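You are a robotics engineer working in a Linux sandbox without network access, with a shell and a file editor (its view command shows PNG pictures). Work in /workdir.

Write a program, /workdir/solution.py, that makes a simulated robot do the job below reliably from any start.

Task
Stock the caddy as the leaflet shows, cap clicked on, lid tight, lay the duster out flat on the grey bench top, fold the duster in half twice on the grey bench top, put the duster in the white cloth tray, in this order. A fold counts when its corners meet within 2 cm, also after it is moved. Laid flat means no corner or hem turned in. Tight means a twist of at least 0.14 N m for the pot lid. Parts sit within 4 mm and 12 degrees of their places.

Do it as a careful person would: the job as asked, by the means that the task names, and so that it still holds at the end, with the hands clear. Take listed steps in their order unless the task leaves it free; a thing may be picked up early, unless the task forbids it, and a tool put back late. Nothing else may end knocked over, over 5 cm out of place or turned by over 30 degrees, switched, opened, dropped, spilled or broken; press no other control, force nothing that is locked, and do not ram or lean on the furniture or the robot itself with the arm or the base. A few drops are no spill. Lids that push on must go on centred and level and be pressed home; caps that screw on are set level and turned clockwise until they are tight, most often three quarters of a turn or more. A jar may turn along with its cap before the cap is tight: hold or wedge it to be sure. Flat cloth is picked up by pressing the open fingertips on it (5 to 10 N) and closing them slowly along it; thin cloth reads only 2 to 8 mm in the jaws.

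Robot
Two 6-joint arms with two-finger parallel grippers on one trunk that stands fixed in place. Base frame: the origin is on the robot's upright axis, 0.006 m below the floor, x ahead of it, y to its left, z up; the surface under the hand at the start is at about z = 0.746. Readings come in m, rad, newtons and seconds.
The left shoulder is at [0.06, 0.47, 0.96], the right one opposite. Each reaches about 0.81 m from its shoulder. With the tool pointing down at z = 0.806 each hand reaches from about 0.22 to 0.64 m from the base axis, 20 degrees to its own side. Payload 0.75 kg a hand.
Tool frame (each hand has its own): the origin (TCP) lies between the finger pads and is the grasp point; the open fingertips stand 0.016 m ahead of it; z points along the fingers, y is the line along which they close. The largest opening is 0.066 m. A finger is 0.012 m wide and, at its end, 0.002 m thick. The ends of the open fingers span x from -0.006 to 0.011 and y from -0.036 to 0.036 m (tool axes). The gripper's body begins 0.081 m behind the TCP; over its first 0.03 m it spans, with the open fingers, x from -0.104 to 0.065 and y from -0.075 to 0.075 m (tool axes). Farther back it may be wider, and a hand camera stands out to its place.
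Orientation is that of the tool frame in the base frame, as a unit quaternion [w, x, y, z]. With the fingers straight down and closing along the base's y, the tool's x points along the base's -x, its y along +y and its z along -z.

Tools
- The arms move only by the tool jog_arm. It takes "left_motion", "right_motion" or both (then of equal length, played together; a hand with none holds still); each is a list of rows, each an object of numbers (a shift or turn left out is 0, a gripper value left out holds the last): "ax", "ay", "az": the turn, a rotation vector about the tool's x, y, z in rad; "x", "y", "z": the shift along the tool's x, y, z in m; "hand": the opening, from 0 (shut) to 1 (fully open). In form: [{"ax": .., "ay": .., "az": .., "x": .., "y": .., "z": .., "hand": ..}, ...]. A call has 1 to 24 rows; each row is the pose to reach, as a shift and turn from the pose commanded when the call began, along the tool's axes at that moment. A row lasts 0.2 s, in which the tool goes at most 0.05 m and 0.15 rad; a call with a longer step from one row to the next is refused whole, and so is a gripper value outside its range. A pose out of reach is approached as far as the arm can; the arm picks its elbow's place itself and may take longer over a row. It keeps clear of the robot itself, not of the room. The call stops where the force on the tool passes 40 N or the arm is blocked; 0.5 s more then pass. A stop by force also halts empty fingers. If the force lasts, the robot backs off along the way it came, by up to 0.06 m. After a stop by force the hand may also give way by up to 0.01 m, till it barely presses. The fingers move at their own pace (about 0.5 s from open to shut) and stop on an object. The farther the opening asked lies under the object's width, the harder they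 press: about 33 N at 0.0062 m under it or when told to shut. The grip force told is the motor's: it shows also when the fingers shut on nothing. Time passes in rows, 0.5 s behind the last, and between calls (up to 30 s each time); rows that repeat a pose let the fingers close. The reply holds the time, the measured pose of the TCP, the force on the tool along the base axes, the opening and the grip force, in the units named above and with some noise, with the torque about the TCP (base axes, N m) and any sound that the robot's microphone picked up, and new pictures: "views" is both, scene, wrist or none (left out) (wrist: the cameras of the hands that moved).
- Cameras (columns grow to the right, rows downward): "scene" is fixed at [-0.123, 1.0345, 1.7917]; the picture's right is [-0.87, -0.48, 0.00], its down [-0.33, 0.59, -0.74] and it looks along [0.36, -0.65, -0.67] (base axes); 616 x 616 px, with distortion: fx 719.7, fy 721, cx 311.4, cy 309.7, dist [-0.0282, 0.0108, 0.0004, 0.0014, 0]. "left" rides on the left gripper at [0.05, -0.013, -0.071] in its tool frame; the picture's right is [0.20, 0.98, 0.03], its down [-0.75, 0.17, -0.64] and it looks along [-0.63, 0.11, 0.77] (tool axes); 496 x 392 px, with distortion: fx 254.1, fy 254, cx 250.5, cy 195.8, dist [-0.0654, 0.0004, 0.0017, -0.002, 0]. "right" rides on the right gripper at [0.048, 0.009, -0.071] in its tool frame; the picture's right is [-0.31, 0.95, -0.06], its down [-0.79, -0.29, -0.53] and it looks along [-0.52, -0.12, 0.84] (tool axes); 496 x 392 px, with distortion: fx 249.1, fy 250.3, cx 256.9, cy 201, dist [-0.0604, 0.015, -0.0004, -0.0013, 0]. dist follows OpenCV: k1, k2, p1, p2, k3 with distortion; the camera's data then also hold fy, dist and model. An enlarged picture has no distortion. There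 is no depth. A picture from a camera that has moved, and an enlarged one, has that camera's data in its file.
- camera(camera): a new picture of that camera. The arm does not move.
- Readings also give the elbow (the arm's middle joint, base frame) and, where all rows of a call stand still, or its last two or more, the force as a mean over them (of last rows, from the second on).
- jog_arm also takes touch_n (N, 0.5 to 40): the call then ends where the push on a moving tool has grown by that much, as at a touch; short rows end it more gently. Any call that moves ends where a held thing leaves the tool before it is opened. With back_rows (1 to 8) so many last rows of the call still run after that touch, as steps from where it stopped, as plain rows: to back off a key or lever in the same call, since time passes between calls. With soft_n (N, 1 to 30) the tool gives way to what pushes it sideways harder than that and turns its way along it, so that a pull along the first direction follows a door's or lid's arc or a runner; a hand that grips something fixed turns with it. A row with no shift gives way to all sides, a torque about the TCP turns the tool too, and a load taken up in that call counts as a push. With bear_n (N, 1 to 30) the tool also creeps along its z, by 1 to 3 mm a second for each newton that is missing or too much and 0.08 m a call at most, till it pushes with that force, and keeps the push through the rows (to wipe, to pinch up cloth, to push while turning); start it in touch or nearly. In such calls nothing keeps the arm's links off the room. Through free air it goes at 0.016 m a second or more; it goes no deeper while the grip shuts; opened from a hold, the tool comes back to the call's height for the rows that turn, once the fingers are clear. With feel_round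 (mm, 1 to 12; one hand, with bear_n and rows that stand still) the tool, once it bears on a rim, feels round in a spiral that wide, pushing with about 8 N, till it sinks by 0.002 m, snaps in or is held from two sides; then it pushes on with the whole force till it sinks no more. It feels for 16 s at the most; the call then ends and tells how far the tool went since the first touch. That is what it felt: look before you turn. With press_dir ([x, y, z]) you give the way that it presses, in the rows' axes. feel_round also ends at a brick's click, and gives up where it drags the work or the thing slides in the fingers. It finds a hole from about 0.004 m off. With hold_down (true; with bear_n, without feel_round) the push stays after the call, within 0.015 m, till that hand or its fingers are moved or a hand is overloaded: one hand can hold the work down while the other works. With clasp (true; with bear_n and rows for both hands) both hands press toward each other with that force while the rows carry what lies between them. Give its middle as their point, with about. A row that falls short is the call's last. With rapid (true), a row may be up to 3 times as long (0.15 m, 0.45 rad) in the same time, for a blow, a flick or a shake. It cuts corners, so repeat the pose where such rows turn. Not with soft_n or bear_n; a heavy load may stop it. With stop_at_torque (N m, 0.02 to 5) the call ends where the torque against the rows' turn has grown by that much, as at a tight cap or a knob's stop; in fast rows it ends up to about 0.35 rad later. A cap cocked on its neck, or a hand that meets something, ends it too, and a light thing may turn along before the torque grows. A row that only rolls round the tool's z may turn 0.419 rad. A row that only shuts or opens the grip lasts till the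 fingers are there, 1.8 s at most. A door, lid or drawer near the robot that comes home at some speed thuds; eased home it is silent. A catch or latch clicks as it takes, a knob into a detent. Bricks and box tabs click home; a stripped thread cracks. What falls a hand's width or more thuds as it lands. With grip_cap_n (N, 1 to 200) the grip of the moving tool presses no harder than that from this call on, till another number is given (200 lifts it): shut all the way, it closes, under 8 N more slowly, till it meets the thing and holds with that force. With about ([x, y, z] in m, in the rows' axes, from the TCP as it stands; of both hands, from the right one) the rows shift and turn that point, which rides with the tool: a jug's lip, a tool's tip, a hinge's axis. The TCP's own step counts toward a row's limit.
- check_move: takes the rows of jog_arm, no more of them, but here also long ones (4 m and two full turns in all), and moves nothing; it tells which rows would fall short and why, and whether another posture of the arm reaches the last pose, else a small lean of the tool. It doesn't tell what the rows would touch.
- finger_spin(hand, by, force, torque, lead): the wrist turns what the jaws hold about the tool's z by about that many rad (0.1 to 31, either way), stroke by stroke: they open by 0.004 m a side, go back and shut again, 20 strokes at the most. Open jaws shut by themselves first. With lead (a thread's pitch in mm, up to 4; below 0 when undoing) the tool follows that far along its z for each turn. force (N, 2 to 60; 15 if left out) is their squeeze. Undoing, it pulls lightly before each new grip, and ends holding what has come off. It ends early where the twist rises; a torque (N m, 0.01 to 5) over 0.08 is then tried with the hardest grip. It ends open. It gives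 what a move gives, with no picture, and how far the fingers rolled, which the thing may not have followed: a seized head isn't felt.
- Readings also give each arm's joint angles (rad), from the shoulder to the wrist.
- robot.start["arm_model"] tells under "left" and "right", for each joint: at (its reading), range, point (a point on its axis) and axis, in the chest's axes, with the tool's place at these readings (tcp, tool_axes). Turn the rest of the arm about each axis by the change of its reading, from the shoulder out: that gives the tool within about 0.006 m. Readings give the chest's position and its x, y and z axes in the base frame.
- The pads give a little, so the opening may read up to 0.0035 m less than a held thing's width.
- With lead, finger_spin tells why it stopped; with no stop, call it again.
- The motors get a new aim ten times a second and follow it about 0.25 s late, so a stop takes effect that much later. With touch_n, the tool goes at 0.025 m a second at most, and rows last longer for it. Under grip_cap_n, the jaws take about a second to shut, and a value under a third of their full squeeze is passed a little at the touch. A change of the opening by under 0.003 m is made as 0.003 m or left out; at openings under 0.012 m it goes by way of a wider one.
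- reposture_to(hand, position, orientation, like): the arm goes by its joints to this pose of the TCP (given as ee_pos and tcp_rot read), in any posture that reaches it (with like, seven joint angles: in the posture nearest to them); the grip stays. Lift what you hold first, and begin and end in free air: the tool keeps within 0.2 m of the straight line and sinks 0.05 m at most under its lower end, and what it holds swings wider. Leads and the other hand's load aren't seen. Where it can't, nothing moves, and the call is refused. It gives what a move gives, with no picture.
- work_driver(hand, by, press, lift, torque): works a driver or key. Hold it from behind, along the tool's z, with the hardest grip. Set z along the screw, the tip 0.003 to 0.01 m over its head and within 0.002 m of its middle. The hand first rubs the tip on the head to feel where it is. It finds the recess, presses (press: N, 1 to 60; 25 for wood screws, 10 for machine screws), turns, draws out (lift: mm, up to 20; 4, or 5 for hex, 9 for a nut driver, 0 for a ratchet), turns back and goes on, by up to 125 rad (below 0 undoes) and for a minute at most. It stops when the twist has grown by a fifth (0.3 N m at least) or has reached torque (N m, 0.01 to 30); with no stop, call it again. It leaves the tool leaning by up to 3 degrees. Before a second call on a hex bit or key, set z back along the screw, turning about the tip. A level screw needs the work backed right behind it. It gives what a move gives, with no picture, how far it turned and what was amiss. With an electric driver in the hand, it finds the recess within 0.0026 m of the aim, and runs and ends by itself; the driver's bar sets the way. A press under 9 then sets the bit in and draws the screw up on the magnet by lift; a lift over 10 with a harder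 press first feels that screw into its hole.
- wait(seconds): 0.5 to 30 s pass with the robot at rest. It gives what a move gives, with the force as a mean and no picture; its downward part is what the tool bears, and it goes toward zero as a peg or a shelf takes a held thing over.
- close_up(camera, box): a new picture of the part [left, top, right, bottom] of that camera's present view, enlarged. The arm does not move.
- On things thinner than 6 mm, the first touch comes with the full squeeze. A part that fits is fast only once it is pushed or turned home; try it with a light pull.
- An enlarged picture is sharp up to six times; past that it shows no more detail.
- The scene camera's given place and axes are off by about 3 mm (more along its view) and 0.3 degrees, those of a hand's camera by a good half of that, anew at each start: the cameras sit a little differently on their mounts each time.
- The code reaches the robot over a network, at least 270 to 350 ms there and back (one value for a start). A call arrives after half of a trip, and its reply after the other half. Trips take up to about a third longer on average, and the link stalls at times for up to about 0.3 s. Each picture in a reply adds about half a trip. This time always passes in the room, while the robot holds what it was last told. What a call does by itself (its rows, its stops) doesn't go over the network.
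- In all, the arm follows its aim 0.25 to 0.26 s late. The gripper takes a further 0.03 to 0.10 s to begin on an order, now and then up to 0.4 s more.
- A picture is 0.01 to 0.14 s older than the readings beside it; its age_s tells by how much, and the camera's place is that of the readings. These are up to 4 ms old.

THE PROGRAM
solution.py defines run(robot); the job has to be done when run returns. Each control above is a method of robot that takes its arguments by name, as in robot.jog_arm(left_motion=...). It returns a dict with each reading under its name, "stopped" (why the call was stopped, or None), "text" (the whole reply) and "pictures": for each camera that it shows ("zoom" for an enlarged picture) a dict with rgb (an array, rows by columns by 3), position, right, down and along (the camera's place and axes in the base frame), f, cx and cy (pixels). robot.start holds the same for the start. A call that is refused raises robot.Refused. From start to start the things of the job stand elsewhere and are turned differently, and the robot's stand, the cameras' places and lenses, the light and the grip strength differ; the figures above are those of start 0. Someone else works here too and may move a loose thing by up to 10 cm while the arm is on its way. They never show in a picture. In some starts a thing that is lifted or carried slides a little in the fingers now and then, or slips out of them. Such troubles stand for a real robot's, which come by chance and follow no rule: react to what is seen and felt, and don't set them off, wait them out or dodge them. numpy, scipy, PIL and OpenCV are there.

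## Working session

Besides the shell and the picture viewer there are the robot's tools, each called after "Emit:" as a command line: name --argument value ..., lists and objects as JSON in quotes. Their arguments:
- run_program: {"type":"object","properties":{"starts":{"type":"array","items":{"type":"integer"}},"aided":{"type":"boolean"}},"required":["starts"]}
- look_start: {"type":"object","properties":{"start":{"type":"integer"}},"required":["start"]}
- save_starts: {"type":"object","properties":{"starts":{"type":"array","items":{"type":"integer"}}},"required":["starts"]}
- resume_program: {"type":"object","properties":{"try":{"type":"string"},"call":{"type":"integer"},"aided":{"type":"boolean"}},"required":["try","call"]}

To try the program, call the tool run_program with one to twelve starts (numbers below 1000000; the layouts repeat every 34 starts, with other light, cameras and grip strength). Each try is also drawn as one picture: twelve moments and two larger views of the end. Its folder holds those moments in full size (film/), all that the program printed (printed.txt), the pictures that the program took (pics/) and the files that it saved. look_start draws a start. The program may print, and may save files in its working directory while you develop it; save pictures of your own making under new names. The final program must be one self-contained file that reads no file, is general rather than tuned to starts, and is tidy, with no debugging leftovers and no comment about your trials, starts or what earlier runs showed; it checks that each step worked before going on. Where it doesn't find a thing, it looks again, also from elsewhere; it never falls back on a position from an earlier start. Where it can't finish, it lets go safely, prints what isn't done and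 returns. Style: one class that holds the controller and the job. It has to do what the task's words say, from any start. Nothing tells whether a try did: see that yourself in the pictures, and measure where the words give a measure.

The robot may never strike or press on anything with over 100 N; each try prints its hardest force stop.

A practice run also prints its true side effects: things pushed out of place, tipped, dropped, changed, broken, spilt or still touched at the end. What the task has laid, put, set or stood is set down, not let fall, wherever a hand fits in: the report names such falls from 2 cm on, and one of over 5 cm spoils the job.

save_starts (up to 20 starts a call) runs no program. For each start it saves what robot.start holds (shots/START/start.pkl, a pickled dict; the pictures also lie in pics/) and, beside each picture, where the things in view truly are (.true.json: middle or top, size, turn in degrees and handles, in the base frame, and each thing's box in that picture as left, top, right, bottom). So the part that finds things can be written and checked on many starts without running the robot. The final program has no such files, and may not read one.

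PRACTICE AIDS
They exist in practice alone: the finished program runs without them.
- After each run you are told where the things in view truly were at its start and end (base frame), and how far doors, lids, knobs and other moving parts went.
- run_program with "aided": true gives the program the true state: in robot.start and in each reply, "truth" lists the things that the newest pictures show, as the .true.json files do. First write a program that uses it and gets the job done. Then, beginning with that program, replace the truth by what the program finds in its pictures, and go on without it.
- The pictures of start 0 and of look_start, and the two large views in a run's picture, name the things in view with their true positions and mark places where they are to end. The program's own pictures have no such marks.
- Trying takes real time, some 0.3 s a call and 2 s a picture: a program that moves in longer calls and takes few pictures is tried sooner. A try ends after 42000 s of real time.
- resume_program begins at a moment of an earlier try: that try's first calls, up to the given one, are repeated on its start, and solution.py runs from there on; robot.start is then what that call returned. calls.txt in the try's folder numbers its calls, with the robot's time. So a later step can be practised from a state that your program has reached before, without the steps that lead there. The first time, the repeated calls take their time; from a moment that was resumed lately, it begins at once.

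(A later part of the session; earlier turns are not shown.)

View /workdir/tmp/o.png

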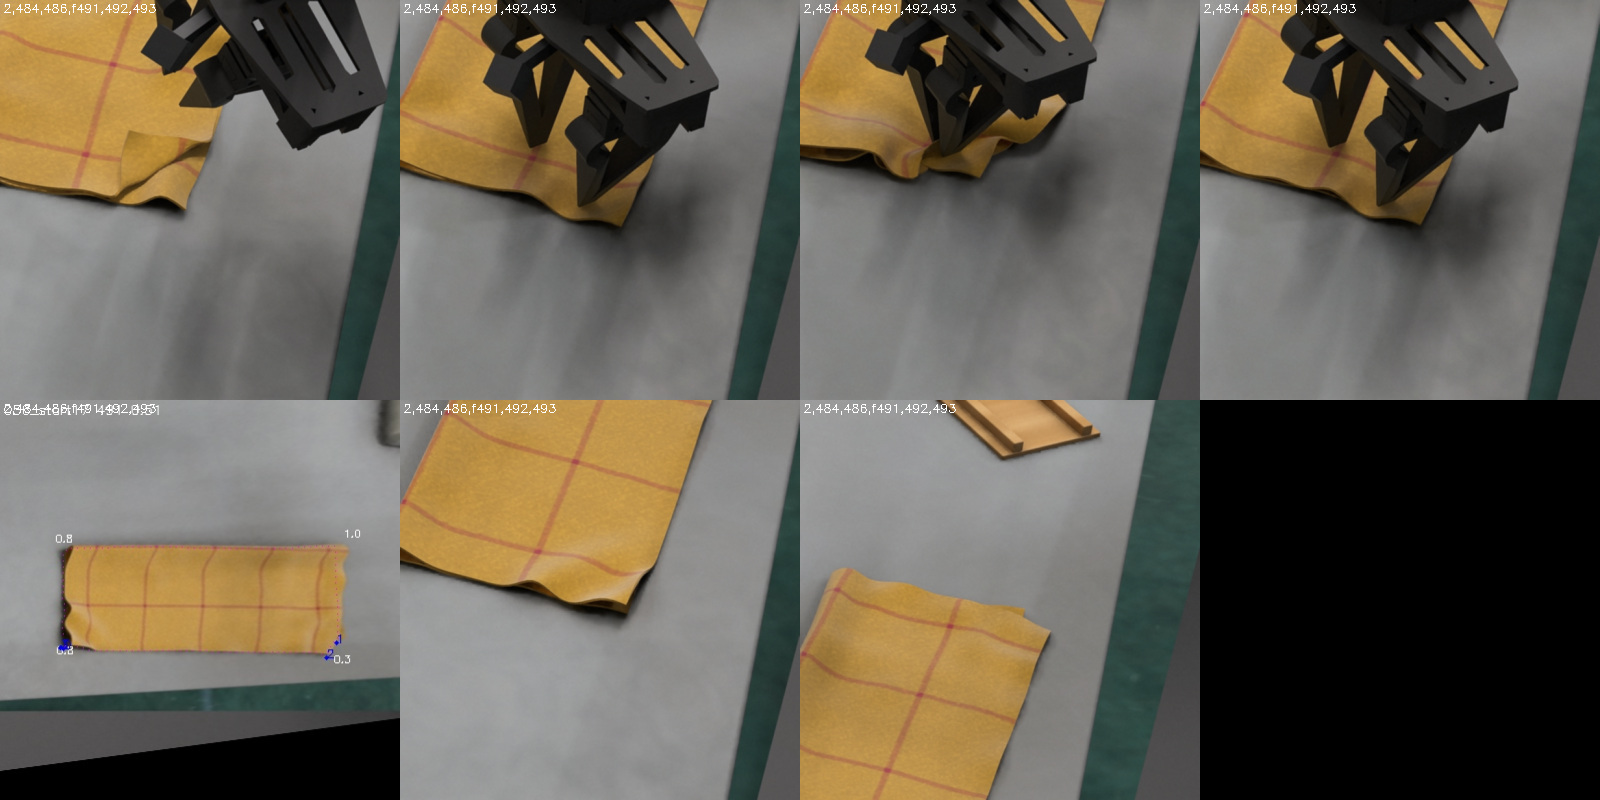

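```bash
cd /workdir && cp -r src src_bak_059 && cat dev/ed.py && python dev/show.py trace_edges nearer_hand look hidden resting_posture && cat > /tmp/e1.py <<'EOF'
from dev.ed import *
F='src/70_cloth.py'
put(F,'stance','''    def stance(self, hand, spot, across, moves=(), wall=None):
        """The best pose of fingertips that stand level round a spot, close along a way and can make some moves.

        A wall is a frame whose x-z plane the hand must not cross.  Gives (merit, pose) or None.
        """
        options = []
        for flip, lean in itertools.product((-1, 1), np.arange(-6, 7) * 0.14):
            tips = pose(pointing_down(bearing(across) + flip * np.pi / 2, lean), spot)
            tools = [move @ tips @ pose(np.eye(3), -TIPS) for move in (np.eye(4), *moves)]
            if wall is not None and max((SENSE[hand] * carry(inverse(wall) @ tool, hand_points(0.02))[:, 1]).max()
                                        for tool in tools) > -0.006:
                continue
            eases = [self.ease(hand, tool, 0.05, ()) for tool in tools]
            if None not in eases and np.ptp([self.posture(hand, tool) for tool in tools], axis=0).max() < 2.6:
                options.append((np.mean(eases) - 0.6 * abs(lean) - 0.3 * SENSE[hand] * tips[1, 0], tips))
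        return max(options, key=lambda option: option[0], default=None)

    def either_stance(self, spot, across, moves=()):
        """The better hand's stance round a spot."""
        options = [(*stance, hand) for hand in HANDS for stance in [self.stance(hand, spot, across, moves)] if stance]
        if not options:
            raise RuntimeError("the duster is out of reach")
        _, tips, hand = max(options, key=lambda option: option[0])
        return {hand: tips}
''')
put(F,'press','''    def press(self, stances, widths, force, ends=None, parts=0.0):
        """Work the jaws through some openings, and go parts of the way to other stances, bearing on the bench."""
        widths, parts = np.broadcast_arrays(widths, parts)
        aims = {}
        for hand, tips in stances.items():
            path = [self.posture(hand, between(tips, (ends or stances)[hand], part) @ pose(np.eye(3), -TIPS))
                    for part in parts]
            aims[hand] = self.lead(hand, path) + [self.strain(hand, q, force * ramp(i, -1, 1)) for i, q in enumerate(path)]
        self.play(aims, dict.fromkeys(stances, widths))

    def stroke(self, stances, widths, force, outward=None):
        """Move the fingertips along the cloth: both alike, or the outward one while the other stays."""
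        self.press(stances, widths, force, self.raised(stances, 0.0, outward), widths / 2)
''')
sub(F,'self.press(stances, widths, force, outward, widths / 2)','self.stroke(stances, widths, force, outward)')
sub(F,'self.press(empty, np.linspace(0, width, 5), 2.0, outward, np.linspace(0, width / 2, 5))','self.stroke(empty, np.linspace(0, width, 5), 2.0, outward)')
sub(F,'self.press(held(0.0, 0.0, 0), widths, 3.0, ways, widths / 2)','self.stroke(held(0.0, 0.0, 0), widths, 3.0, ways)')
put(F,'rub','''    def rub(self, stances, move, width, force):
        """Draw and turn the fingertips, and the cloth under them, along the bench."""
        ends = {hand: move @ tips for hand, tips in stances.items()}
        far = max(length((ends[hand] - stances[hand])[:3, 3]) for hand in ends)
        self.touch_down(stances, width)
        self.press(stances, width, force, ends, np.r_[0, 0, self.eased(max(far / 0.014, abs(bearing(move[:, 0])) / 0.1))])
        for hand in stances: self.note('rub', hand, self.force(hand), (self.tips(hand) - ends[hand])[:3, 3] * 1000)  #D
        self.sweep([self.raised({hand: self.tips(hand) for hand in stances}, 0.07)], touching=False)
''')
sub(F,'self.rub({hand: tips}, {hand: move}, 0.012, 3.0)','self.rub({hand: tips}, pose(np.eye(3), move), 0.012, 3.0)')
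s=open(F).read()
a=s.index('    def lay_down(');b=s.index('    def find_tray(')
s=s[:a]+'''    @staticmethod
    def frame_of(rim, way):
        """The middle of an oblong rim, with x along the sides that are nearest to a way."""
        box = rim_box(rim)
        sides = np.roll(box, -1, 0) - box
        along = max(unit(sides - np.roll(sides, 2, 0)), key=lambda side: side @ way)
        return pose(about_z(bearing(along)), box.mean(0))

    def shove(self, rim, frame, goal):
        """Slide and turn the duster on the bench, so that a frame on it comes to a goal."""
        move = goal @ inverse(frame)
        stances = self.either_stance(frame[:3, 3], frame[:3, 0], [between(frame, goal, 0.5) @ inverse(frame), move])
        self.take_aim(stances, rim)
        self.place["duster"] = goal
        self.rub(stances, move, OPENING, V.get("fs", 5.0))

    def track(self, rim, frame):
        """Where a frame on the duster has got to, by the part of the rim behind it."""
        local = carry(inverse(frame), rim) + 0.002 * UP
        behind = local[:, 0] < -0.02
        edges = [(local[behind], unit(np.roll(local, -3, 0) - np.roll(local, 3, 0))[behind], "cloth")]
        view = self.look("scene", carry(frame, 1.3 * local))
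        moved = fit_pose([view], lambda eye: edges, frame, [0, 0, 0.03, 0.012, 0.012, 0], (0.03, 0.02, 0.012, 0.006))[0]
        self.draw(view, lambda eye: edges, moved, 'cloth'); self.note('cloth moved', six_of(inverse(frame) @ moved)[2:5] * 1000, self.own())  #D
        return moved

    def smooth(self, corner, outward):
        """Lay a corner flat that stands up after a fold: stroke it outward, bend it back and stroke it again."""
        stances = self.either_stance(corner - V.get("a", 0.058) * outward, outward, [pose(np.eye(3), 0.025 * outward)])
        ways, widths = dict.fromkeys(stances, outward), np.r_[0, np.linspace(0, V.get("W", 0.046), 8)]
        self.hover_over(self.raised(stances, 0.0, ways, -0.018), 0.07, 0.0)
        self.sweep([self.raised(stances, V.get("h", 0.011), ways, -0.018)], 0.015)
        self.sweep([self.raised(stances, V.get("h", 0.011), ways, -0.002), self.raised(stances, 0.002)], 0.008)
        self.stroke(stances, widths, 3.0, ways)
        self.snap('opened', corner)  #D
        self.stroke(stances, widths[::-1], V.get("f2", 6.0), ways)
        self.snap('shut', corner)  #D
        self.stroke(stances, widths, 3.0, ways)
        self.sweep([self.raised(stances, 0.08, ways, widths[-1] / 2)], touching=False)

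    def fold(self, rim, thickness):
        """Take the duster by its far corners and lay them on its near ones."""
        frame = self.frame_of(rim, self.site[:3, 0])
        box, starts, corners, ways = carry(inverse(frame), rim_box(rim)), {}, {}, {}
        for hand in HANDS:
            outward, ways[hand] = (unit([side, -SENSE[hand], 0]) for side in (1, -1))
            corners[hand] = [box[(box @ way).argmax()] for way in (outward, ways[hand])]
            spot, goal = corners[hand][0] - V.get("d", 0.034) * outward, corners[hand][1] - 0.05 * ways[hand]
            move = frame @ shifted(hinge(about_z(SENSE[hand] * np.pi / 2), spot), goal - spot) @ inverse(frame)
            starts[hand] = self.stance(hand, carry(frame, spot), frame[:3, :3] @ outward, [move], frame)
        if not all(starts.values()):
            raise RuntimeError("the duster is out of reach")
        starts = self.take_aim({hand: stance[1] for hand, stance in starts.items()}, rim)
        self.pinch(starts, V.get("w", 0.044), V.get("f", 8.0), thickness=thickness)
        frame, ends = self.track(rim, frame), {}
        for hand, (far, near) in corners.items():
            self.snap('pinched', self.tips(hand)[:3, 3])  #D
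            inset = np.sqrt(2) * (far - carry(inverse(frame), self.tips(hand)[:3, 3]))[0]
            self.note('inset', hand, inset)  #D
            corners[hand], ways[hand] = carry(frame, near), frame[:3, :3] @ ways[hand]
            ends[hand] = pose(turn(0.3 * np.cross(UP, ways[hand])) @ about_z(SENSE[hand] * np.pi / 2) @ starts[hand][:3, :3],
                              corners[hand] - np.clip(inset, 0.02, 0.08) * ways[hand] + V.get("z", 0.008) * UP)
        self.sweep([{hand: shifted(between(starts[hand], ends[hand], (1 - np.cos(angle)) / 2), 0.27 * np.ptp(box[:, 0]) * np.sin(angle) * UP)
                     for hand in HANDS} for angle in np.linspace(0.3, np.pi, 10)], 0.014)
        self.check_hold(HANDS)
        self.snap('down', corners['left'])  #D
        self.play({hand: [self.aim[hand]] * 3 for hand in HANDS}, dict.fromkeys(HANDS, V.get("open", 0.016)))
        self.sweep([self.raised(ends, 0.004, ways, 0.03), self.raised(ends, 0.07, ways, 0.03)], 0.012, touching=False)
        self.place["duster"] = shifted(frame, -np.ptp(box[:, 0]) / 4 * frame[:3, 0])
        for hand in HANDS:
            box = rim_box(self.see_duster())
            self.snap('ear', corners[hand])  #D
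            self.smooth(box[(box @ ways[hand]).argmax()], ways[hand])

'''+s[b:]
open(F,'w').write(s)
sub('dev/harness.py',"    def done(self)","""    def snap(self, tag, p, s=(.11, .11, .04)):
        if V.get('snap', 1): self.look('scene', p + box_corners(s)); self.note('   SNAP', tag, self.own(), [self.width(h) for h in HANDS], [int((self.tips(h)[2, 3] - self.level) * 1e3) for h in HANDS])
    def done(self)""")
EOF
python /tmp/e1.py && cat > tmp/w1.py <<'EOF'
STATE='/workdir/runs/042_start17/state_462_flat.pkl'
def experiment(j):
    V.update(next_variant())
    j.fold(j.see_duster(),0.)
    rim=j.see_duster();j.mark('fold1')
    j.shove(rim,j.frame_of(rim,EY),pose(np.eye(3),[.42,-.02,j.level]))
    rim=j.see_duster();j.mark('turned')
    V.update(z=.012,h=.016,open=.022)
    j.fold(rim,0.)
    rim=j.see_duster();j.mark('fold2')
EOF
echo "w=.046,d=.035" > tmp/queue.txt; python build.py tmp/w1.py
```

```text
def sub(f,a,b,n=1):
    f='/workdir/src/'+f if '/' not in f else f
    s=open(f).read();assert a in s,(f,a);open(f,'w').write(s.replace(a,b,n))
def put(f,name,text):
    """replace the function or method `name` by text"""
    import re
    f='/workdir/src/'+f if '/' not in f else f
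    s=open(f).read();m=re.search(r'^( *)(@staticmethod\n *)?def '+name+r'\(',s,re.M);assert m,(f,name)
    e=re.compile(r'\n+(?= {0,%d}\S)'%len(m[1])).search(s,m.end())
    open(f,'w').write(s[:m.start()]+text.strip('\n')+(s[e.start():] if e else '\n'))
def trace_edges(view, frame, edges, reach):
    """Look across each model edge for the true one.

    Gives the model points, the normals of the planes through the eye and the
    edges found, and a weight that is 0 where nothing was found.
    """
    local = np.vstack([edge[0] for edge in edges])
    colours = np.concatenate([[edge[2]] * len(edge[0]) for edge in edges])
    points = carry(frame, local)
    pixels = project(view, points)
    along = unit(project(view, points + 1e-4 * np.vstack([edge[1] for edge in edges]) @ frame[:3, :3].T) - pixels)
    outward = np.stack([-along[:, 1], along[:, 0]], -1)
    span = max(2.5, reach * view["lens"][0, 0] / np.median(length(points - view["eye"])))
    step = max(0.5, span / 30)
    gap = max(1, round(2.0 / step))
    count = int(span / step)
    offsets = np.arange(-count - gap, count + gap + 1) * step
    across = pixels[:, None] + offsets[:, None] * outward[:, None]
    slope = length(np.gradient(sample(view["image"], across), axis=1))[:, gap:-gap] / min(step, 1.0)
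    score = np.sqrt(slope)
    for colour in set(colours) - {"any", "slate"}:
        share = sample(tint(view, colour), across[colours == colour])
        score[colours == colour] *= ramp(share[:, :-2 * gap] - share[:, 2 * gap:], 0.03, 0.5)
    offsets = offsets[gap:-gap]
    best = (score * (1 - 0.4 * (offsets / span) ** 2)).argmax(1)
    rows = np.arange(len(best))
    near = slope * (np.abs(offsets - offsets[best][:, None]) <= max(2.5, step))
    near = np.maximum(near - 0.6 * near.max(1, keepdims=True), 1e-12)
    found = pixels + outward * ((near * offsets).sum(1) / near.sum(1))[:, None]
    weight = ramp(score[rows, best], 0.08, 0.16) * in_picture(view, found, 4)
    planes = unit(np.cross(sight_lines(view, found), sight_lines(view, found + along)))
    return local, planes, weight
    def nearer_hand(self, place):
        return min(HANDS, key=lambda hand: length(place - SHOULDER[hand]))
    def look(self, camera, points=None, margin=6):
        """A new view of a camera: all of it, or enlarged on some points."""
        if points is None:
            picture = self.call("camera", camera=camera)["pictures"][camera]
        else:
            size = np.array(self.wide[camera]["rgb"].shape[1::-1])
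            pixels = np.clip(self.wide_pixels(camera, points), 0, size)
            half = np.clip(np.ptp(pixels, axis=0) / 2 + margin, size / 12, size / 2 - 1)
            middle = np.clip((pixels.min(0) + pixels.max(0)) / 2, half, size - 1 - half)
            box = [int(value) for value in np.r_[middle - half, middle + half]]
            picture = self.call("close_up", camera=camera, box=box)["pictures"]["zoom"]
        grey = self.grey[camera, points is not None]
        if camera == "scene":
            return make_view(picture, self.scene_frame, grey)
        tool = camera_pose(picture) @ inverse(self.told_mount[camera])
        self.q[camera] = self.sharpen(camera, self.q[camera], tool)
        return make_view(picture, self.camera_frame(camera), grey)
    def hidden(self, hand, q, points):
        """The share of some points that an arm would hide from the scene camera."""
        spine = self.arm_spine(hand, q)
        gaps = segment_gap(spine[:, None, :3], self.scene_frame[:3, 3], np.asarray(points)[None])
        return (gaps < spine[:, 3:]).any(0).mean()
    def resting_posture(self, hand, points=None, away_from=None):
        """A raised posture near the present one that hides little and leaves room for the other arm."""
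        options = []
        for inward, reach in itertools.product(np.arange(-1.75, 0.6, 0.25), (0.22, 0.34, 0.46)):
            way = SENSE[hand] * inward
            q = backward(hand, pose(pointing_down(way), SHOULDER[hand] + reach * heading(way) + 0.11 * UP))
            cost = 0.02 * np.abs(q - self.q[hand])[:3].sum()
            if points is not None:
                cost += self.hidden(hand, q, points)
            if away_from is not None:
                spine = self.arm_spine(hand, q)
                cost += 20 * max(0.0, 0.2 - (length(spine[:, None, :3] - away_from).min(1) - spine[:, 3]).min())
            options.append((cost, q))
        return min(options, key=lambda option: option[0])[1]
```

Emit:
resume_program --try "042_start17" --call 462 --aided true

```text
start 17: the program ran to its end; ended at 1029 s after 65 calls; force stops 0; side effects: none; picture: runs/060_start17/film.png
truly, at the start (base frame, m): care caddy middle [0.447, 0.421, 0.752], turned -176.0 degrees; spray can middle [0.344, 0.3, 0.787], turned -62.0 degrees; grease pot middle [0.417, 0.064, 0.763], turned -90.0 degrees; oil bottle middle [0.582, 0.212, 0.787], turned -16.0 degrees; wire brush middle [0.379, -0.407, 0.75], turned -100.0 degrees; brass rod middle [0.337, -0.397, 0.753], turned -137.0 degrees; polishing stone middle [0.29, -0.384, 0.749], turned -136.0 degrees; can cap middle [0.518, 0.177, 0.75], turned -3.0 degrees; pot lid middle [0.34, -0.014, 0.743], turned 128.0 degrees; duster middle [0.508, -0.099, 0.755], its own corners [[0.42, -0.053, 0.737], [0.438, -0.172, 0.737], [0.585, -0.078, 0.737], [0.544, 0.025, 0.737]], 28% lying open; grey bench top top [0.559, -0.054, 0.737], turned -87.0 degrees; white cloth tray top [0.609, -0.384,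 0.741], turned -95.0 degrees; cloth tray middle [0.609, -0.384, 0.749], turned -95.0 degrees; tool rest middle [0.337, -0.456, 0.743], turned -137.0 degrees
truly, at the end (base frame, m): care caddy middle [0.447, 0.422, 0.752], turned -177.0 degrees; spray can middle [0.511, 0.407, 0.794], turned -41.0 degrees; grease pot middle [0.389, 0.399, 0.77], turned 146.0 degrees; oil bottle middle [0.453, 0.404, 0.794], turned 2.0 degrees; wire brush middle [0.509, 0.456, 0.799], turned -177.0 degrees; brass rod middle [0.45, 0.453, 0.799], turned 21.0 degrees; polishing stone middle [0.386, 0.45, 0.794], turned 93.0 degrees; can cap middle [0.511, 0.407, 0.838], turned 19.0 degrees; pot lid middle [0.389, 0.399, 0.793], turned -70.0 degrees; duster middle [0.412, -0.006, 0.74], its own corners [[0.559, 0.096, 0.741], [0.232, 0.023, 0.741], [0.239, 0.032, 0.743], [0.541, 0.048, 0.757]], 49% lying open; grey bench top top [0.559, -0.054, 0.737], turned -87.0 degrees; white cloth tray top [0.609, -0.384, 0.741], turned -95.0 degrees; cloth tray middle [0.609, -0.384, 0.749], turned -95.0 degrees; tool rest middle [0.337, -0.456, 0.743], turned -137.0 degrees
Traceback (most recent call last):
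  File "solution.py", line 2522, in run
    try: experiment(job)
         ~~~~~~~~~~^^^^^
  File "solution.py", line 2541, in experiment
    j.fold(rim,0.)
    ~~~~~~^^^^^^^^
  File "solution.py", line 2299, in fold
    raise RuntimeError("the duster is out of reach")
RuntimeError: the duster is out of reach
```

```bash
cd /workdir && C=6 W=320 tmp/g.sh 060
```

```text
VARIANT w=.046,d=.035
[465 894.0] cloth area 0.97 sides [352. 269. 351. 270.] dent 11 | (0.98, 10) [[273, 161, 4], [278, -187, 2], [549, -181, 0], [539, 171, 0]] 
[473 913.7] pinch left 0.046 8.0 0.0021 [-1.5 -0.3 -1.7] [-2.43 -1.4   2.54] [519.03 148.14] lean 0.0
[473 913.7] pinch right 0.046 8.0 0.0 [ 7.2  4.4 -0.2] [-1.44 -0.17  3.62] [ 528.99 -156.35] lean 0.0
[478 928.2] pinch right 0.052 10.0 0.0021 [-5.2 -2.1  0.1] [-2.09  1.79  4.43] [ 528.99 -156.35] lean 0.0
[479 928.2] cloth moved [44.83 17.43 -4.93] [[285, 150, 4], [306, -198, 3], [535, -160, 0], [518, 151, 0]]
[480 928.2]    SNAP pinched [[285, 150, 4], [306, -198, 3], [535, -160, 0], [518, 151, 0]] [0.0021, 0.0021] [2, 4]
[480 928.2] inset left 0.0554
[481 928.2]    SNAP pinched [[285, 150, 4], [306, -198, 3], [535, -160, 0], [518, 151, 0]] [0.0021, 0.0021] [2, 4]
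[481 928.2] inset right 0.0696
[483 934.7]    SNAP down [[285, 150, 5], [302, -195, 3], [374, -139, 7], [335, 112, 2]] [0.0021, 0.0019] [10, 10]
[489 952.1] cloth area 0.475 sides [346. 133. 358. 133.] dent 11 | (0.48, 22) [[285, 150, 4], [297, -195, 2], [382, -180, 6], [333, 117, 22]] ('GAP', [60, 86, 345, 301, 343, 314])
[490 952.1]    SNAP ear [[285, 150, 4], [297, -195, 2], [382, -180, 6], [333, 117, 22]] [0.0657, 0.0659] [308, 293]
[496 968.2]    SNAP opened [[252, 172, 2], [299, -180, 4], [292, -170, 3], [293, 151, 12]] [0.0462, 0.0659] [2, 293]
[498 971.3]    SNAP shut [[296, 149, 5], [301, -178, 4], [294, -168, 3], [324, 122, 13]] [0.0021, 0.0659] [1, 293]
[504 984.0] cloth area 0.493 sides [355. 138. 358. 133.] dent 8 | (0.51, 19) [[249, 174, 4], [298, -177, 4], [291, -167, 3], [294, 149, 19]] ('GAP', [53, 12, 354, 316, 343, 326])
[505 984.0]    SNAP ear [[249, 174, 4], [298, -177, 4], [291, -167, 3], [294, 149, 19]] [0.0657, 0.0659] [310, 293]
[510 994.7]    SNAP opened [[247, 146, 4], [270, -209, 5], [260, -199, 6], [290, 118, 19]] [0.0657, 0.046] [310, 3]
[512 997.8]    SNAP shut [[250, 144, 4], [297, -171, 5], [309, -153, 36], [291, 114, 19]] [0.0657, 0.0021] [310, 3]
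[517 1005.6] cloth area 0.49 sides [355. 136. 354. 133.] dent 9 | (0.5, 19) [[249, 144, 4], [266, -211, 4], [259, -202, 6], [291, 114, 19]] ('GAP', [53, 11, 355, 317, 346, 326])
[522 1019.7] rub right [-5.2 -4.1 11.5] [-3.91  7.64  3.74]
[527 1028.4] cloth area 0.475 sides [336. 138. 356. 134.] dent 12 | (0.49, 24) [[556, 96, 4], [228, 25, 4], [235, 34, 6], [538, 48, 20]] ('GAP', [53, 11, 335, 303, 326, 311])
[527 1028.4] Traceback (most recent call last):
  File "solution.py", line 2522, in run
    try: experiment(job)
         ~~~~~~~~~~^^^^^
  File "solution.py", line 2541, in experiment
    j.fold(rim,0.)
    ~~~~~~^^^^^^^^
  File "solution.py", line 2299, in fold
    raise RuntimeError("the duster is out of reach")
RuntimeError: the duster is out of reach
```

View /workdir/tmp/o.png

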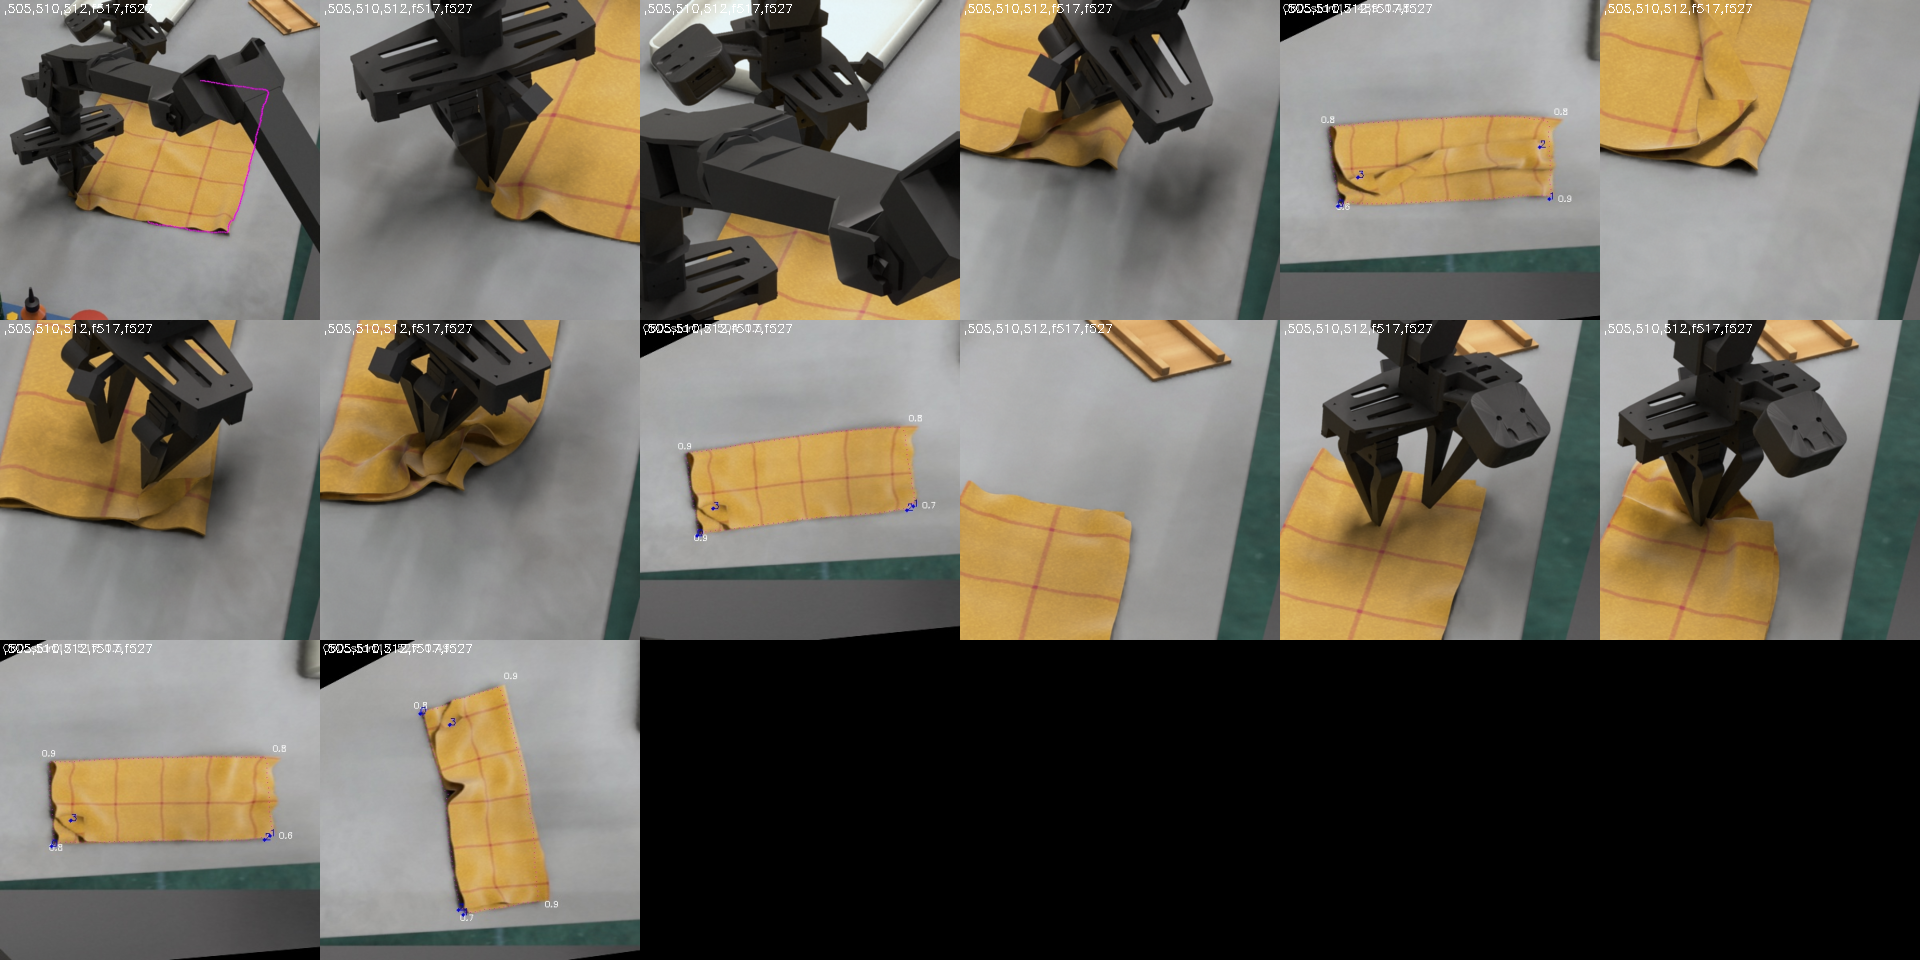

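```bash
cd /workdir && for d in runs/03[3-9]_* runs/04[0-9]_* runs/05[0149]_*; do if grep -q GAP $d/notes.txt; then echo == $d; grep 'VARIANT\|GAP\| pinch \|hanging\|pinched' $d/notes.txt | sed 's/cloth area//; s/\[ *[-0-9. ]*\] \[ *[-0-9. ]*\] \(\[[-0-9. ]*\]\) lean/\1/' | cut -c1-190 | tail -9; fi; done
```

```text
== runs/051_start17
[473 917.6] pinch left 0.04 11.0 0.0021 [408.33 139.62] 0.0
[473 917.6] pinch right 0.04 11.0 0.0021 [ 418.73 -154.49] 0.0
[474 917.6]    pinched [[289, 163, 4], [294, -188, 3], [515, -191, 0], [529, 163, 0]]
[476 920.9]    hanging [[411, 165, 46], [410, -183, 39], [419, -193, 55], [414, 160, 35]]
[485 940.7]  0.495 sides [353. 138. 358. 134.] dent 9 | (0.5, 17) [[478, 172, 2], [482, -180, 2], [471, -189, 10], [490, 165, 4]] ('GAP', [14, 16, 352, 354, 361, 345])
[491 954.2] pinch right 0.066 11.0 0.0029 [426.35  -9.69] 0.17
[492 954.2]    pinched [[482, 143, 2], [481, -154, 1], [472, -162, 10], [493, 131, 5]]
[494 958.0]    hanging [[463, 2, 27], [490, -17, 49], [485, -28, 43], [477, 19, 43]]
[502 975.1]  0.259 sides [183. 136. 189. 140.] dent 21 | (0.27, 19) [[433, 47, 2], [451, 21, 6], [455, 15, 0], [454, 29, 8]] ('GAP', [28, 9, 31, 16, 38, 8])
== runs/054_start17
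VARIANT w=.066,tail=.012,off=.01
[484 940.6]  0.496 sides [356. 138. 359. 133.] dent 10 | (0.51, 14) [[450, 179, 2], [464, -172, 3], [450, -184, 9], [469, 168, 3]] ('GAP', [21, 19, 351, 352, 363, 340])
[490 953.5] pinch right 0.066 11.0 0.0036 [ 412.44 -104.44] 0.0
[491 953.5]    SNAP pinched [[449, 173, 2], [465, -131, 1], [442, -137, 12], [469, 163, 3]] [0.0657, 0.0036]
[512 1000.3]  0.189 sides [161. 104. 142. 196.] dent 42 | (0.21, 55) [[402, 109, 9], [416, 49, 27], [415, 49, 24], [369, 97, 1]] ('GAP', [36, 3, 64, 70, 63, 72])
== runs/059_start17
VARIANT w=.066,tail=.012,inset=.022,ang=-1.57
[484 940.6]  0.496 sides [356. 138. 359. 133.] dent 10 | (0.51, 14) [[450, 179, 2], [464, -172, 3], [450, -184, 9], [469, 168, 3]] ('GAP', [21, 19, 351, 352, 363, 340])
[490 958.6] pinch left 0.066 11.0 0.0034 [ 354.85 -101.3 ] 0.65
[490 958.6] pinch right 0.066 11.0 0.0038 [ 446.85 -102.42] 0.15
[491 958.6]    SNAP pinched [[449, 168, 2], [473, -113, 0], [463, -116, 2], [469, 158, 3]] [0.0034, 0.0038] [[359, -100, 6], [449, -102, 5]]
[507 993.9]  0.264 sides [178. 150. 195. 142.] dent 34 | (0.28, 35) [[284, -48, 4], [371, -21, 3], [306, -25, 6], [323, -75, 2]] ('GAP', [47, 65, 91, 52, 31, 72])grep: runs/043_start17/notes.txt: No such file or directory
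```

```bash
cd /workdir && cat > /tmp/e2.py <<'EOF'
from dev.ed import *
F='src/70_cloth.py'
s=open(F).read();o=open('src_bak_059/70_cloth.py').read()
a=s.index('    def shove(');b=s.index('    def find_tray(')
open('tmp/standard_fold.txt','w').write(s[a:b])
s=s[:a]+o[o.index('    def lay_down('):o.index('    def find_tray(')]+s[b:]
open(F,'w').write(s)
put(F,'lay_down','''    def lay_down(self, ends, way, drop):
        """Lower cloth that hangs from the fingers while they go along a way, so that it lies out behind them; let go."""
        def trailed(height, back, lean):
            return {hand: pose(turn(lean * np.cross(UP, way)) @ tips[:3, :3], tips[:3, 3] + height * UP - back * way)
                    for hand, tips in ends.items()}

        self.sweep([trailed(drop + 0.04, drop + 0.09, 0.0)])
        self.snap('over', self.place["duster"][:3, 3] - 0.15 * way, (0.2, 0.3, 0.2))  #D
        self.sweep([trailed(drop - 0.005, drop + 0.055, 0.0), trailed(drop - 0.035, drop, 0.1),
                    trailed(0.025, 0.03, 0.6), trailed(0.01, 0.0, 0.6)], 0.014)
        self.check_hold(ends)
        self.snap('laid', self.place["duster"][:3, 3], (0.2, 0.3, 0.02))  #D
        self.play({hand: [self.aim[hand]] for hand in ends}, dict.fromkeys(ends, 0.018))
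        self.sweep([trailed(0.025, -0.04, 0.6), trailed(0.09, -0.05, 0.3)], 0.015, touching=False)
''')
put(F,'fold','''    def fold(self, rim, spots, across, drop, crease, width, thickness):
        """Lift the duster at some spots of its middle line, so that it hangs double, and lay it down so.

        The new crease comes to lie at the given pose, whose x axis points away from the loose edges.
        """
        middle = np.mean(list(spots.values()), 0)
        move = shifted(hinge(swing(across, crease[:3, 0]), middle), crease[:3, 3] - middle)
        stances = {hand: self.stance(hand, spot, across, [move]) for hand, spot in spots.items()}
        if not all(stances.values()):
            raise RuntimeError("the duster is out of reach")
        stances = self.take_aim({hand: stance[1] for hand, stance in stances.items()}, rim)
        self.pinch(stances, width, V.get("f", 11.0), thickness=thickness)
        self.snap('pinched', self.place["duster"][:3, 3], (0.2, 0.36, 0.02))  #D
        stances = {hand: shifted(tips, 0.012 * flat(middle - tips[:3, 3])) for hand, tips in stances.items()}
        self.sweep([self.raised(stances, drop + 0.045)])
        self.check_hold(stances)
        self.crease, self.place["duster"] = crease, shifted(crease, -drop / 2 * crease[:3, 0])
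        self.lay_down({hand: move @ tips for hand, tips in stances.items()}, crease[:3, 0], drop)
''')
put(F,'fold_lengthwise','''    def fold_lengthwise(self):
        rim = self.see_duster()
        frame = self.frame_of(rim, -self.site[:3, 0])
        spots = {hand: carry(frame, [-V.get("o1", 0.007), SENSE[hand] * (DUSTER_SIZE[1] / 2 - V.get("in1", 0.03)), 0]) for hand in HANDS}
        self.fold(rim, spots, frame[:3, 0], DUSTER_SIZE[0] / 2 - 0.02, self.site @ pose(about_z(np.pi), -0.06 * EX), V.get("w1", 0.04), 0.0)
''')
put(F,'fold_across','''    def fold_across(self):
        rim = self.see_duster()
        frame = self.frame_of(rim, -self.site[:3, 1])
        self.fold(rim, {"right": carry(frame, [-V.get("o2", 0.007), V.get("s2", 0.02), 0])}, frame[:3, 0], DUSTER_SIZE[1] / 2 - 0.025,
                  self.site @ pose(about_z(-np.pi / 2), [-0.01, -0.12, 0]), OPENING, 0.0025)
''')
EOF
python /tmp/e2.py && cat > tmp/w2.py <<'EOF'
STATE='/workdir/runs/042_start17/state_462_flat.pkl'
def experiment(j):
    V.update(next_variant())
    j.fold_lengthwise();j.mark('fold1');j.fold_across();j.see_duster();j.snap('end',j.place['duster'][:3,3],(.2,.2,.02));j.mark('fold2')
EOF
echo "o1=.007" > tmp/queue.txt; python build.py tmp/w2.py
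```

```text
(no output)
```

Emit:
resume_program --try "042_start17" --call 462 --aided true

```text
start 17: the program ran to its end; ended at 976 s after 41 calls; force stops 0; side effects: none; picture: runs/061_start17/film.png
truly, at the start (base frame, m): care caddy middle [0.447, 0.421, 0.752], turned -176.0 degrees; spray can middle [0.344, 0.3, 0.787], turned -62.0 degrees; grease pot middle [0.417, 0.064, 0.763], turned -90.0 degrees; oil bottle middle [0.582, 0.212, 0.787], turned -16.0 degrees; wire brush middle [0.379, -0.407, 0.75], turned -100.0 degrees; brass rod middle [0.337, -0.397, 0.753], turned -137.0 degrees; polishing stone middle [0.29, -0.384, 0.749], turned -136.0 degrees; can cap middle [0.518, 0.177, 0.75], turned -3.0 degrees; pot lid middle [0.34, -0.014, 0.743], turned 128.0 degrees; duster middle [0.508, -0.099, 0.755], its own corners [[0.42, -0.053, 0.737], [0.438, -0.172, 0.737], [0.585, -0.078, 0.737], [0.544, 0.025, 0.737]], 28% lying open; grey bench top top [0.559, -0.054, 0.737], turned -87.0 degrees; white cloth tray top [0.609, -0.384, 0.741], turned -95.0 degrees; cloth tray middle [0.609, -0.384, 0.749], turned -95.0 degrees; tool rest middle [0.337, -0.456, 0.743], turned -137.0 degrees
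truly, at the end (base frame, m): care caddy middle [0.447, 0.422, 0.752], turned -177.0 degrees; spray can middle [0.511, 0.407, 0.794], turned -41.0 degrees; grease pot middle [0.389, 0.399, 0.77], turned 146.0 degrees; oil bottle middle [0.453, 0.404, 0.794], turned 2.0 degrees; wire brush middle [0.509, 0.456, 0.799], turned -177.0 degrees; brass rod middle [0.45, 0.453, 0.799], turned 21.0 degrees; polishing stone middle [0.386, 0.45, 0.794], turned 93.0 degrees; can cap middle [0.511, 0.407, 0.838], turned 19.0 degrees; pot lid middle [0.389, 0.399, 0.793], turned -70.0 degrees; duster middle [0.404, -0.023, 0.742], its own corners [[0.489, 0.054, 0.755], [0.47, 0.039, 0.739], [0.464, 0.037, 0.737], [0.475, 0.057, 0.748]], 29% lying open; grey bench top top [0.559, -0.054, 0.737], turned -87.0 degrees; white cloth tray top [0.609, -0.384, 0.741], turned -95.0 degrees; cloth tray middle [0.609, -0.384, 0.749], turned -95.0 degrees; tool rest middle [0.337, -0.456, 0.743], turned -137.0 degrees
```

```bash
cd /workdir && C=5 W=380 tmp/g.sh 061; grep ' aim ' runs/061*/notes.txt
```

```text
VARIANT o1=.007
[465 894.0] cloth area 0.97 sides [352. 269. 351. 270.] dent 11 | (0.98, 10) [[273, 161, 4], [278, -187, 2], [549, -181, 0], [539, 171, 0]] 
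[472 912.0]    >> jog_arm stopped in row 8 (right hand): the held thing left the tool; the commanded pose is now the measured one | 
[473 913.3] pinch left 0.04 11.0 0.0021 [ 5.1 -5.1 -3.1] [ 1.89 -1.55  5.35] [415.47 140.96] lean 0.0
[473 913.3] pinch right 0.04 11.0 0.0021 [ 4.1  3.1 -2.7] [1.61 2.05 6.3 ] [ 426.   -155.12] lean 0.0
[474 913.3]    SNAP pinched [[284, 165, 4], [290, -184, 3], [532, -183, 0], [520, 173, 0]] [0.0021, 0.0021] [5, 6]
[477 919.4]    SNAP over [[593, 162, 30], [565, -175, 24], [580, -181, 51], [588, 166, 50]] [0.0021, 0.0021] [158, 161]
[479 924.9]    SNAP laid [[493, 170, 13], [495, -177, 10], [471, -182, 9], [474, 172, 7]] [0.0021, 0.0021] [16, 15]
[485 936.5] cloth area 0.516 sides [351. 144. 351. 145.] dent 11 | (0.53, 16) [[494, 170, 13], [496, -177, 9], [472, -182, 9], [475, 172, 7]] ('GAP', [20, 24, 347, 354, 352, 349])
[491 954.8] pinch right 0.066 11.0 0.0076 [1.7 2.4 7.4] [ 2.89 -1.25  5.7 ] [457.18  -5.18] lean 0.42
[492 954.8]    SNAP pinched [[511, 138, 14], [518, -137, 9], [496, -146, 9], [495, 140, 6]] [0.0659, 0.0076] [311, 5]
[495 960.9]    SNAP over [[493, 118, 60], [483, 86, 55], [476, 90, 51], [481, 110, 61]] [0.0659, 0.0034] [311, 192]
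[496 966.1]    >> jog_arm None | right hand out of reach, approached as far as the arm can: row 19 (row 19: the arm can't take that pose from this posture; short by 0.007 m and 0.052 rad)
[497 966.1]    SNAP laid [[490, 52, 15], [467, 39, 1], [461, 38, 0], [473, 57, 10]] [0.0659, 0.0034] [311, 44]
[499 969.7]    >> jog_arm None | right hand out of reach, approached as far as the arm can: row 2 (row 2: the arm can't take that pose from this posture; short by 0.01 m and 0.035 rad)
[502 974.0] cloth area 0.276 sides [192. 148. 180. 152.] dent 18 | (0.29, 24) [[486, 55, 18], [467, 40, 2], [461, 38, 0], [472, 58, 11]] ('GAP', [15, 6, 29, 25, 35, 20])
[503 974.0]    SNAP end [[486, 55, 18], [467, 40, 2], [461, 38, 0], [472, 58, 11]] [0.0659, 0.0659] [311, 305]
[468 902.5] aim left [-0.19  2.16] 0.9988
[469 902.5] aim right [ 1.4  -0.05] 1.0
[487 941.4] aim right [ 3.77 -7.14] 0.9012
```

View /workdir/tmp/o.png

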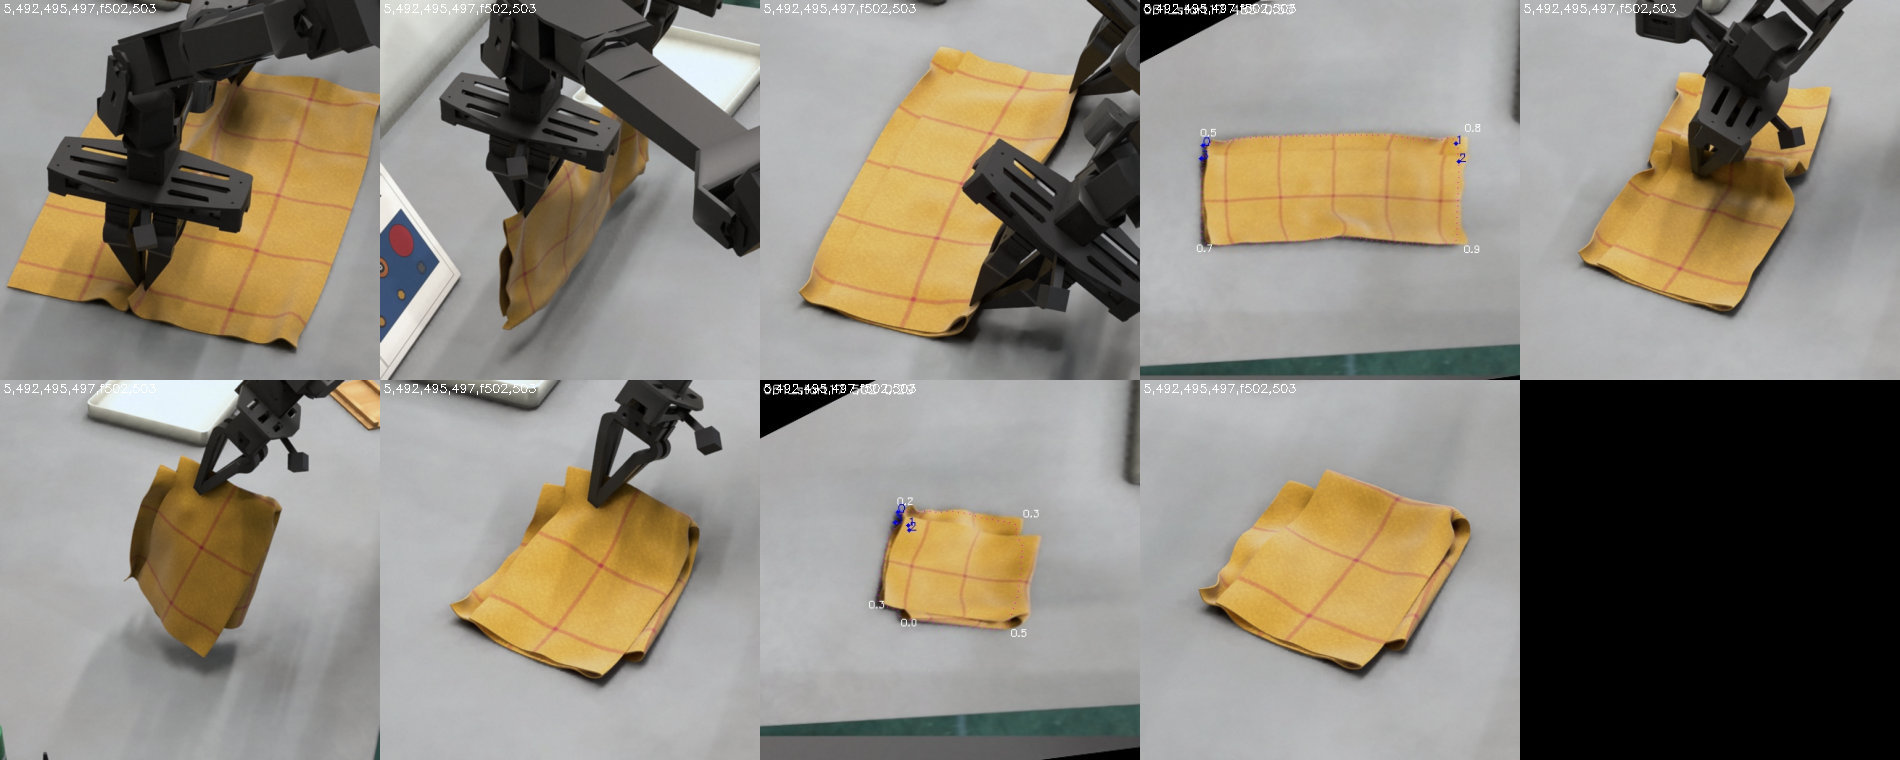

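```bash
cd /workdir && cat > /tmp/e3.py <<'EOF'
from dev.ed import *
F='src/70_cloth.py'
put(F,'hang_and_lay','''    def hem_poses(self, site, span, back, height, hanging, twist=0.0):
        """The poses of fingertips that hold a hem so far back from its place on a site, and so high."""
        poses, (stances, outward, side) = {}, self.hem
        for hand in HANDS:
            spot = carry(site, [side * (DUSTER_SIZE[0] / 2 - HEM_INSET - back), -SENSE[hand] * span / 2, height])
            for part in np.linspace(hanging, 0, 8):
                poses[hand] = pose(self.corner_hold(hand, stances[hand], outward[hand], side, part, twist), spot)
                q = self.posture(hand, self.within_reach(hand, poses[hand][:3, :3], spot))
                if self.clearance(hand, q, 0.0, ("duster", "bench")) > 0.012:
                    break
            if part < hanging: self.note('   less hanging', hand, back, height, hanging, part)  #D
        return poses

    def hang(self, rim, stances, outward, side):
        """Lift the duster by two corners and stretch the hem between them; gives the span of the hands."""
        self.hem, ways = (stances, outward, side), {hand: V.get("ov", 1.5) * way for hand, way in outward.items()}
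        self.pinch(self.raised(self.take_aim(stances, rim), 0.0, ways, -0.018), 0.036, V.get("fh", 4.5), ways)
        self.snap('pinched', self.place["duster"][:3, 3], (0.2, 0.36, 0.02))  #D
        span, reached = max(self.span() - 0.02, 0.2), 0.0
        self.place["duster"] = self.site
        self.sweep([self.raised(stances, 0.08, outward, -0.04), self.hem_poses(self.site, span, 0.16, 0.3, 1, -0.15)], 0.025)
        while span < 0.4 and self.span() > reached + 0.009:
            self.check_hold(HANDS)
            span, reached = span + 0.018, self.span()
            self.sweep([self.hem_poses(self.site, span, 0.16, 0.3, 1, -0.15)])
        self.note('   span', self.span(), self.force('left'), self.force('right'))  #D
        self.snap('hanging', self.site[:3, 3], (0.2, 0.4, 0.32))  #D
        return self.span()

    def lay_hem(self, site, span, stops):
        """Bring the held hem by way of some stops to its place on a site, and stroke its corners out."""
        stops = [*stops, (0.025, 0.055, 0.6, 0.18), (0.004, 0.025, 0.35, 0.15), (0.0, 0.004, 0)]
        self.sweep([self.hem_poses(site, span, *stop) for stop in stops], 0.016)
        self.check_hold(HANDS)
        self.snap('down', self.site[:3, 3], (0.25, 0.36, 0.02))  #D
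        ends, side = self.hem_poses(site, span, 0.0, 0.0, 0), self.hem[2]
        ways = {hand: unit(side * site[:3, 0] - SENSE[hand] * site[:3, 1]) for hand in HANDS}
        self.stroke(ends, np.r_[0, np.linspace(0, 0.042, 7), 0.042], 3.0, ways)
        self.sweep([self.raised(ends, 0.07, ways, 0.021)], touching=False)
''')
sub(F,'self.hang_and_lay(rim, *grips)','''self.lay_hem(self.site, self.hang(rim, *grips), [
                    (0.31, 0.28, 1, -0.15), (0.25, 0.225, 1, -0.15), (0.17, 0.16, 1), (0.09, 0.08, 0.85, 0.18)])''')
sub('src/10_head.py','REST_SIZE = (','HEM_INSET = 0.03\nREST_SIZE = (')
put(F,'fold_lengthwise','''    def fold_lengthwise(self):
        """Hang the duster by its near hem, lay its far half down the other way up, and the near half back over it."""
        rim = self.see_duster()
        grips = self.hem_grips(rim)
        if not grips:
            raise RuntimeError("the duster's corners are out of reach")
        span, side = self.hang(rim, *grips), grips[2]
        self.sweep([self.hem_poses(self.site, span, *stop) for stop in [
            (0.0, 0.28, 1, -0.15), (0.06, 0.225, 1, -0.15), (0.14, 0.16, 1, -0.1), (0.22, 0.09, 1, -0.1)]], 0.016)
        rim = even_ring(box_corners(DUSTER_SIZE)[3::-1]) + 0.002 * UP
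        lying = side * rim[:, 0] > 0.04
        edges = [(rim[lying], unit(np.roll(rim, -1, 0) - np.roll(rim, 1, 0))[lying], "cloth")]
        site = shifted(self.site, -0.05 * side * self.site[:3, 0])
        views = [self.look("scene", carry(site, 1.3 * rim))]
        site, shares, _ = fit_pose(views, lambda eye: edges, site, [0, 0, 0.05, 0.02, 0.015, 0], (0.04, 0.025, 0.012, 0.006))
        self.draw(views[0], lambda eye: edges, site, 'cloth'); self.note('cloth hem', shares, carry(site, box_corners(DUSTER_SIZE)[:4])[:, :2].ravel() * 1000, self.own())  #D
        for hand in HANDS: self.look(hand); self.note(' SNAP ')  #D
        self.lay_hem(site, span, [(0.16, 0.11, 1), (0.1, 0.1, 1), (0.06, 0.08, 0.85, 0.18)])
        self.place["duster"] = shifted(site, side * DUSTER_SIZE[0] / 4 * site[:3, 0])
''')
EOF
python /tmp/e3.py; echo "o2=.0,s2=0." > tmp/queue.txt; python build.py tmp/w2.py
```

```text
(no output)
```

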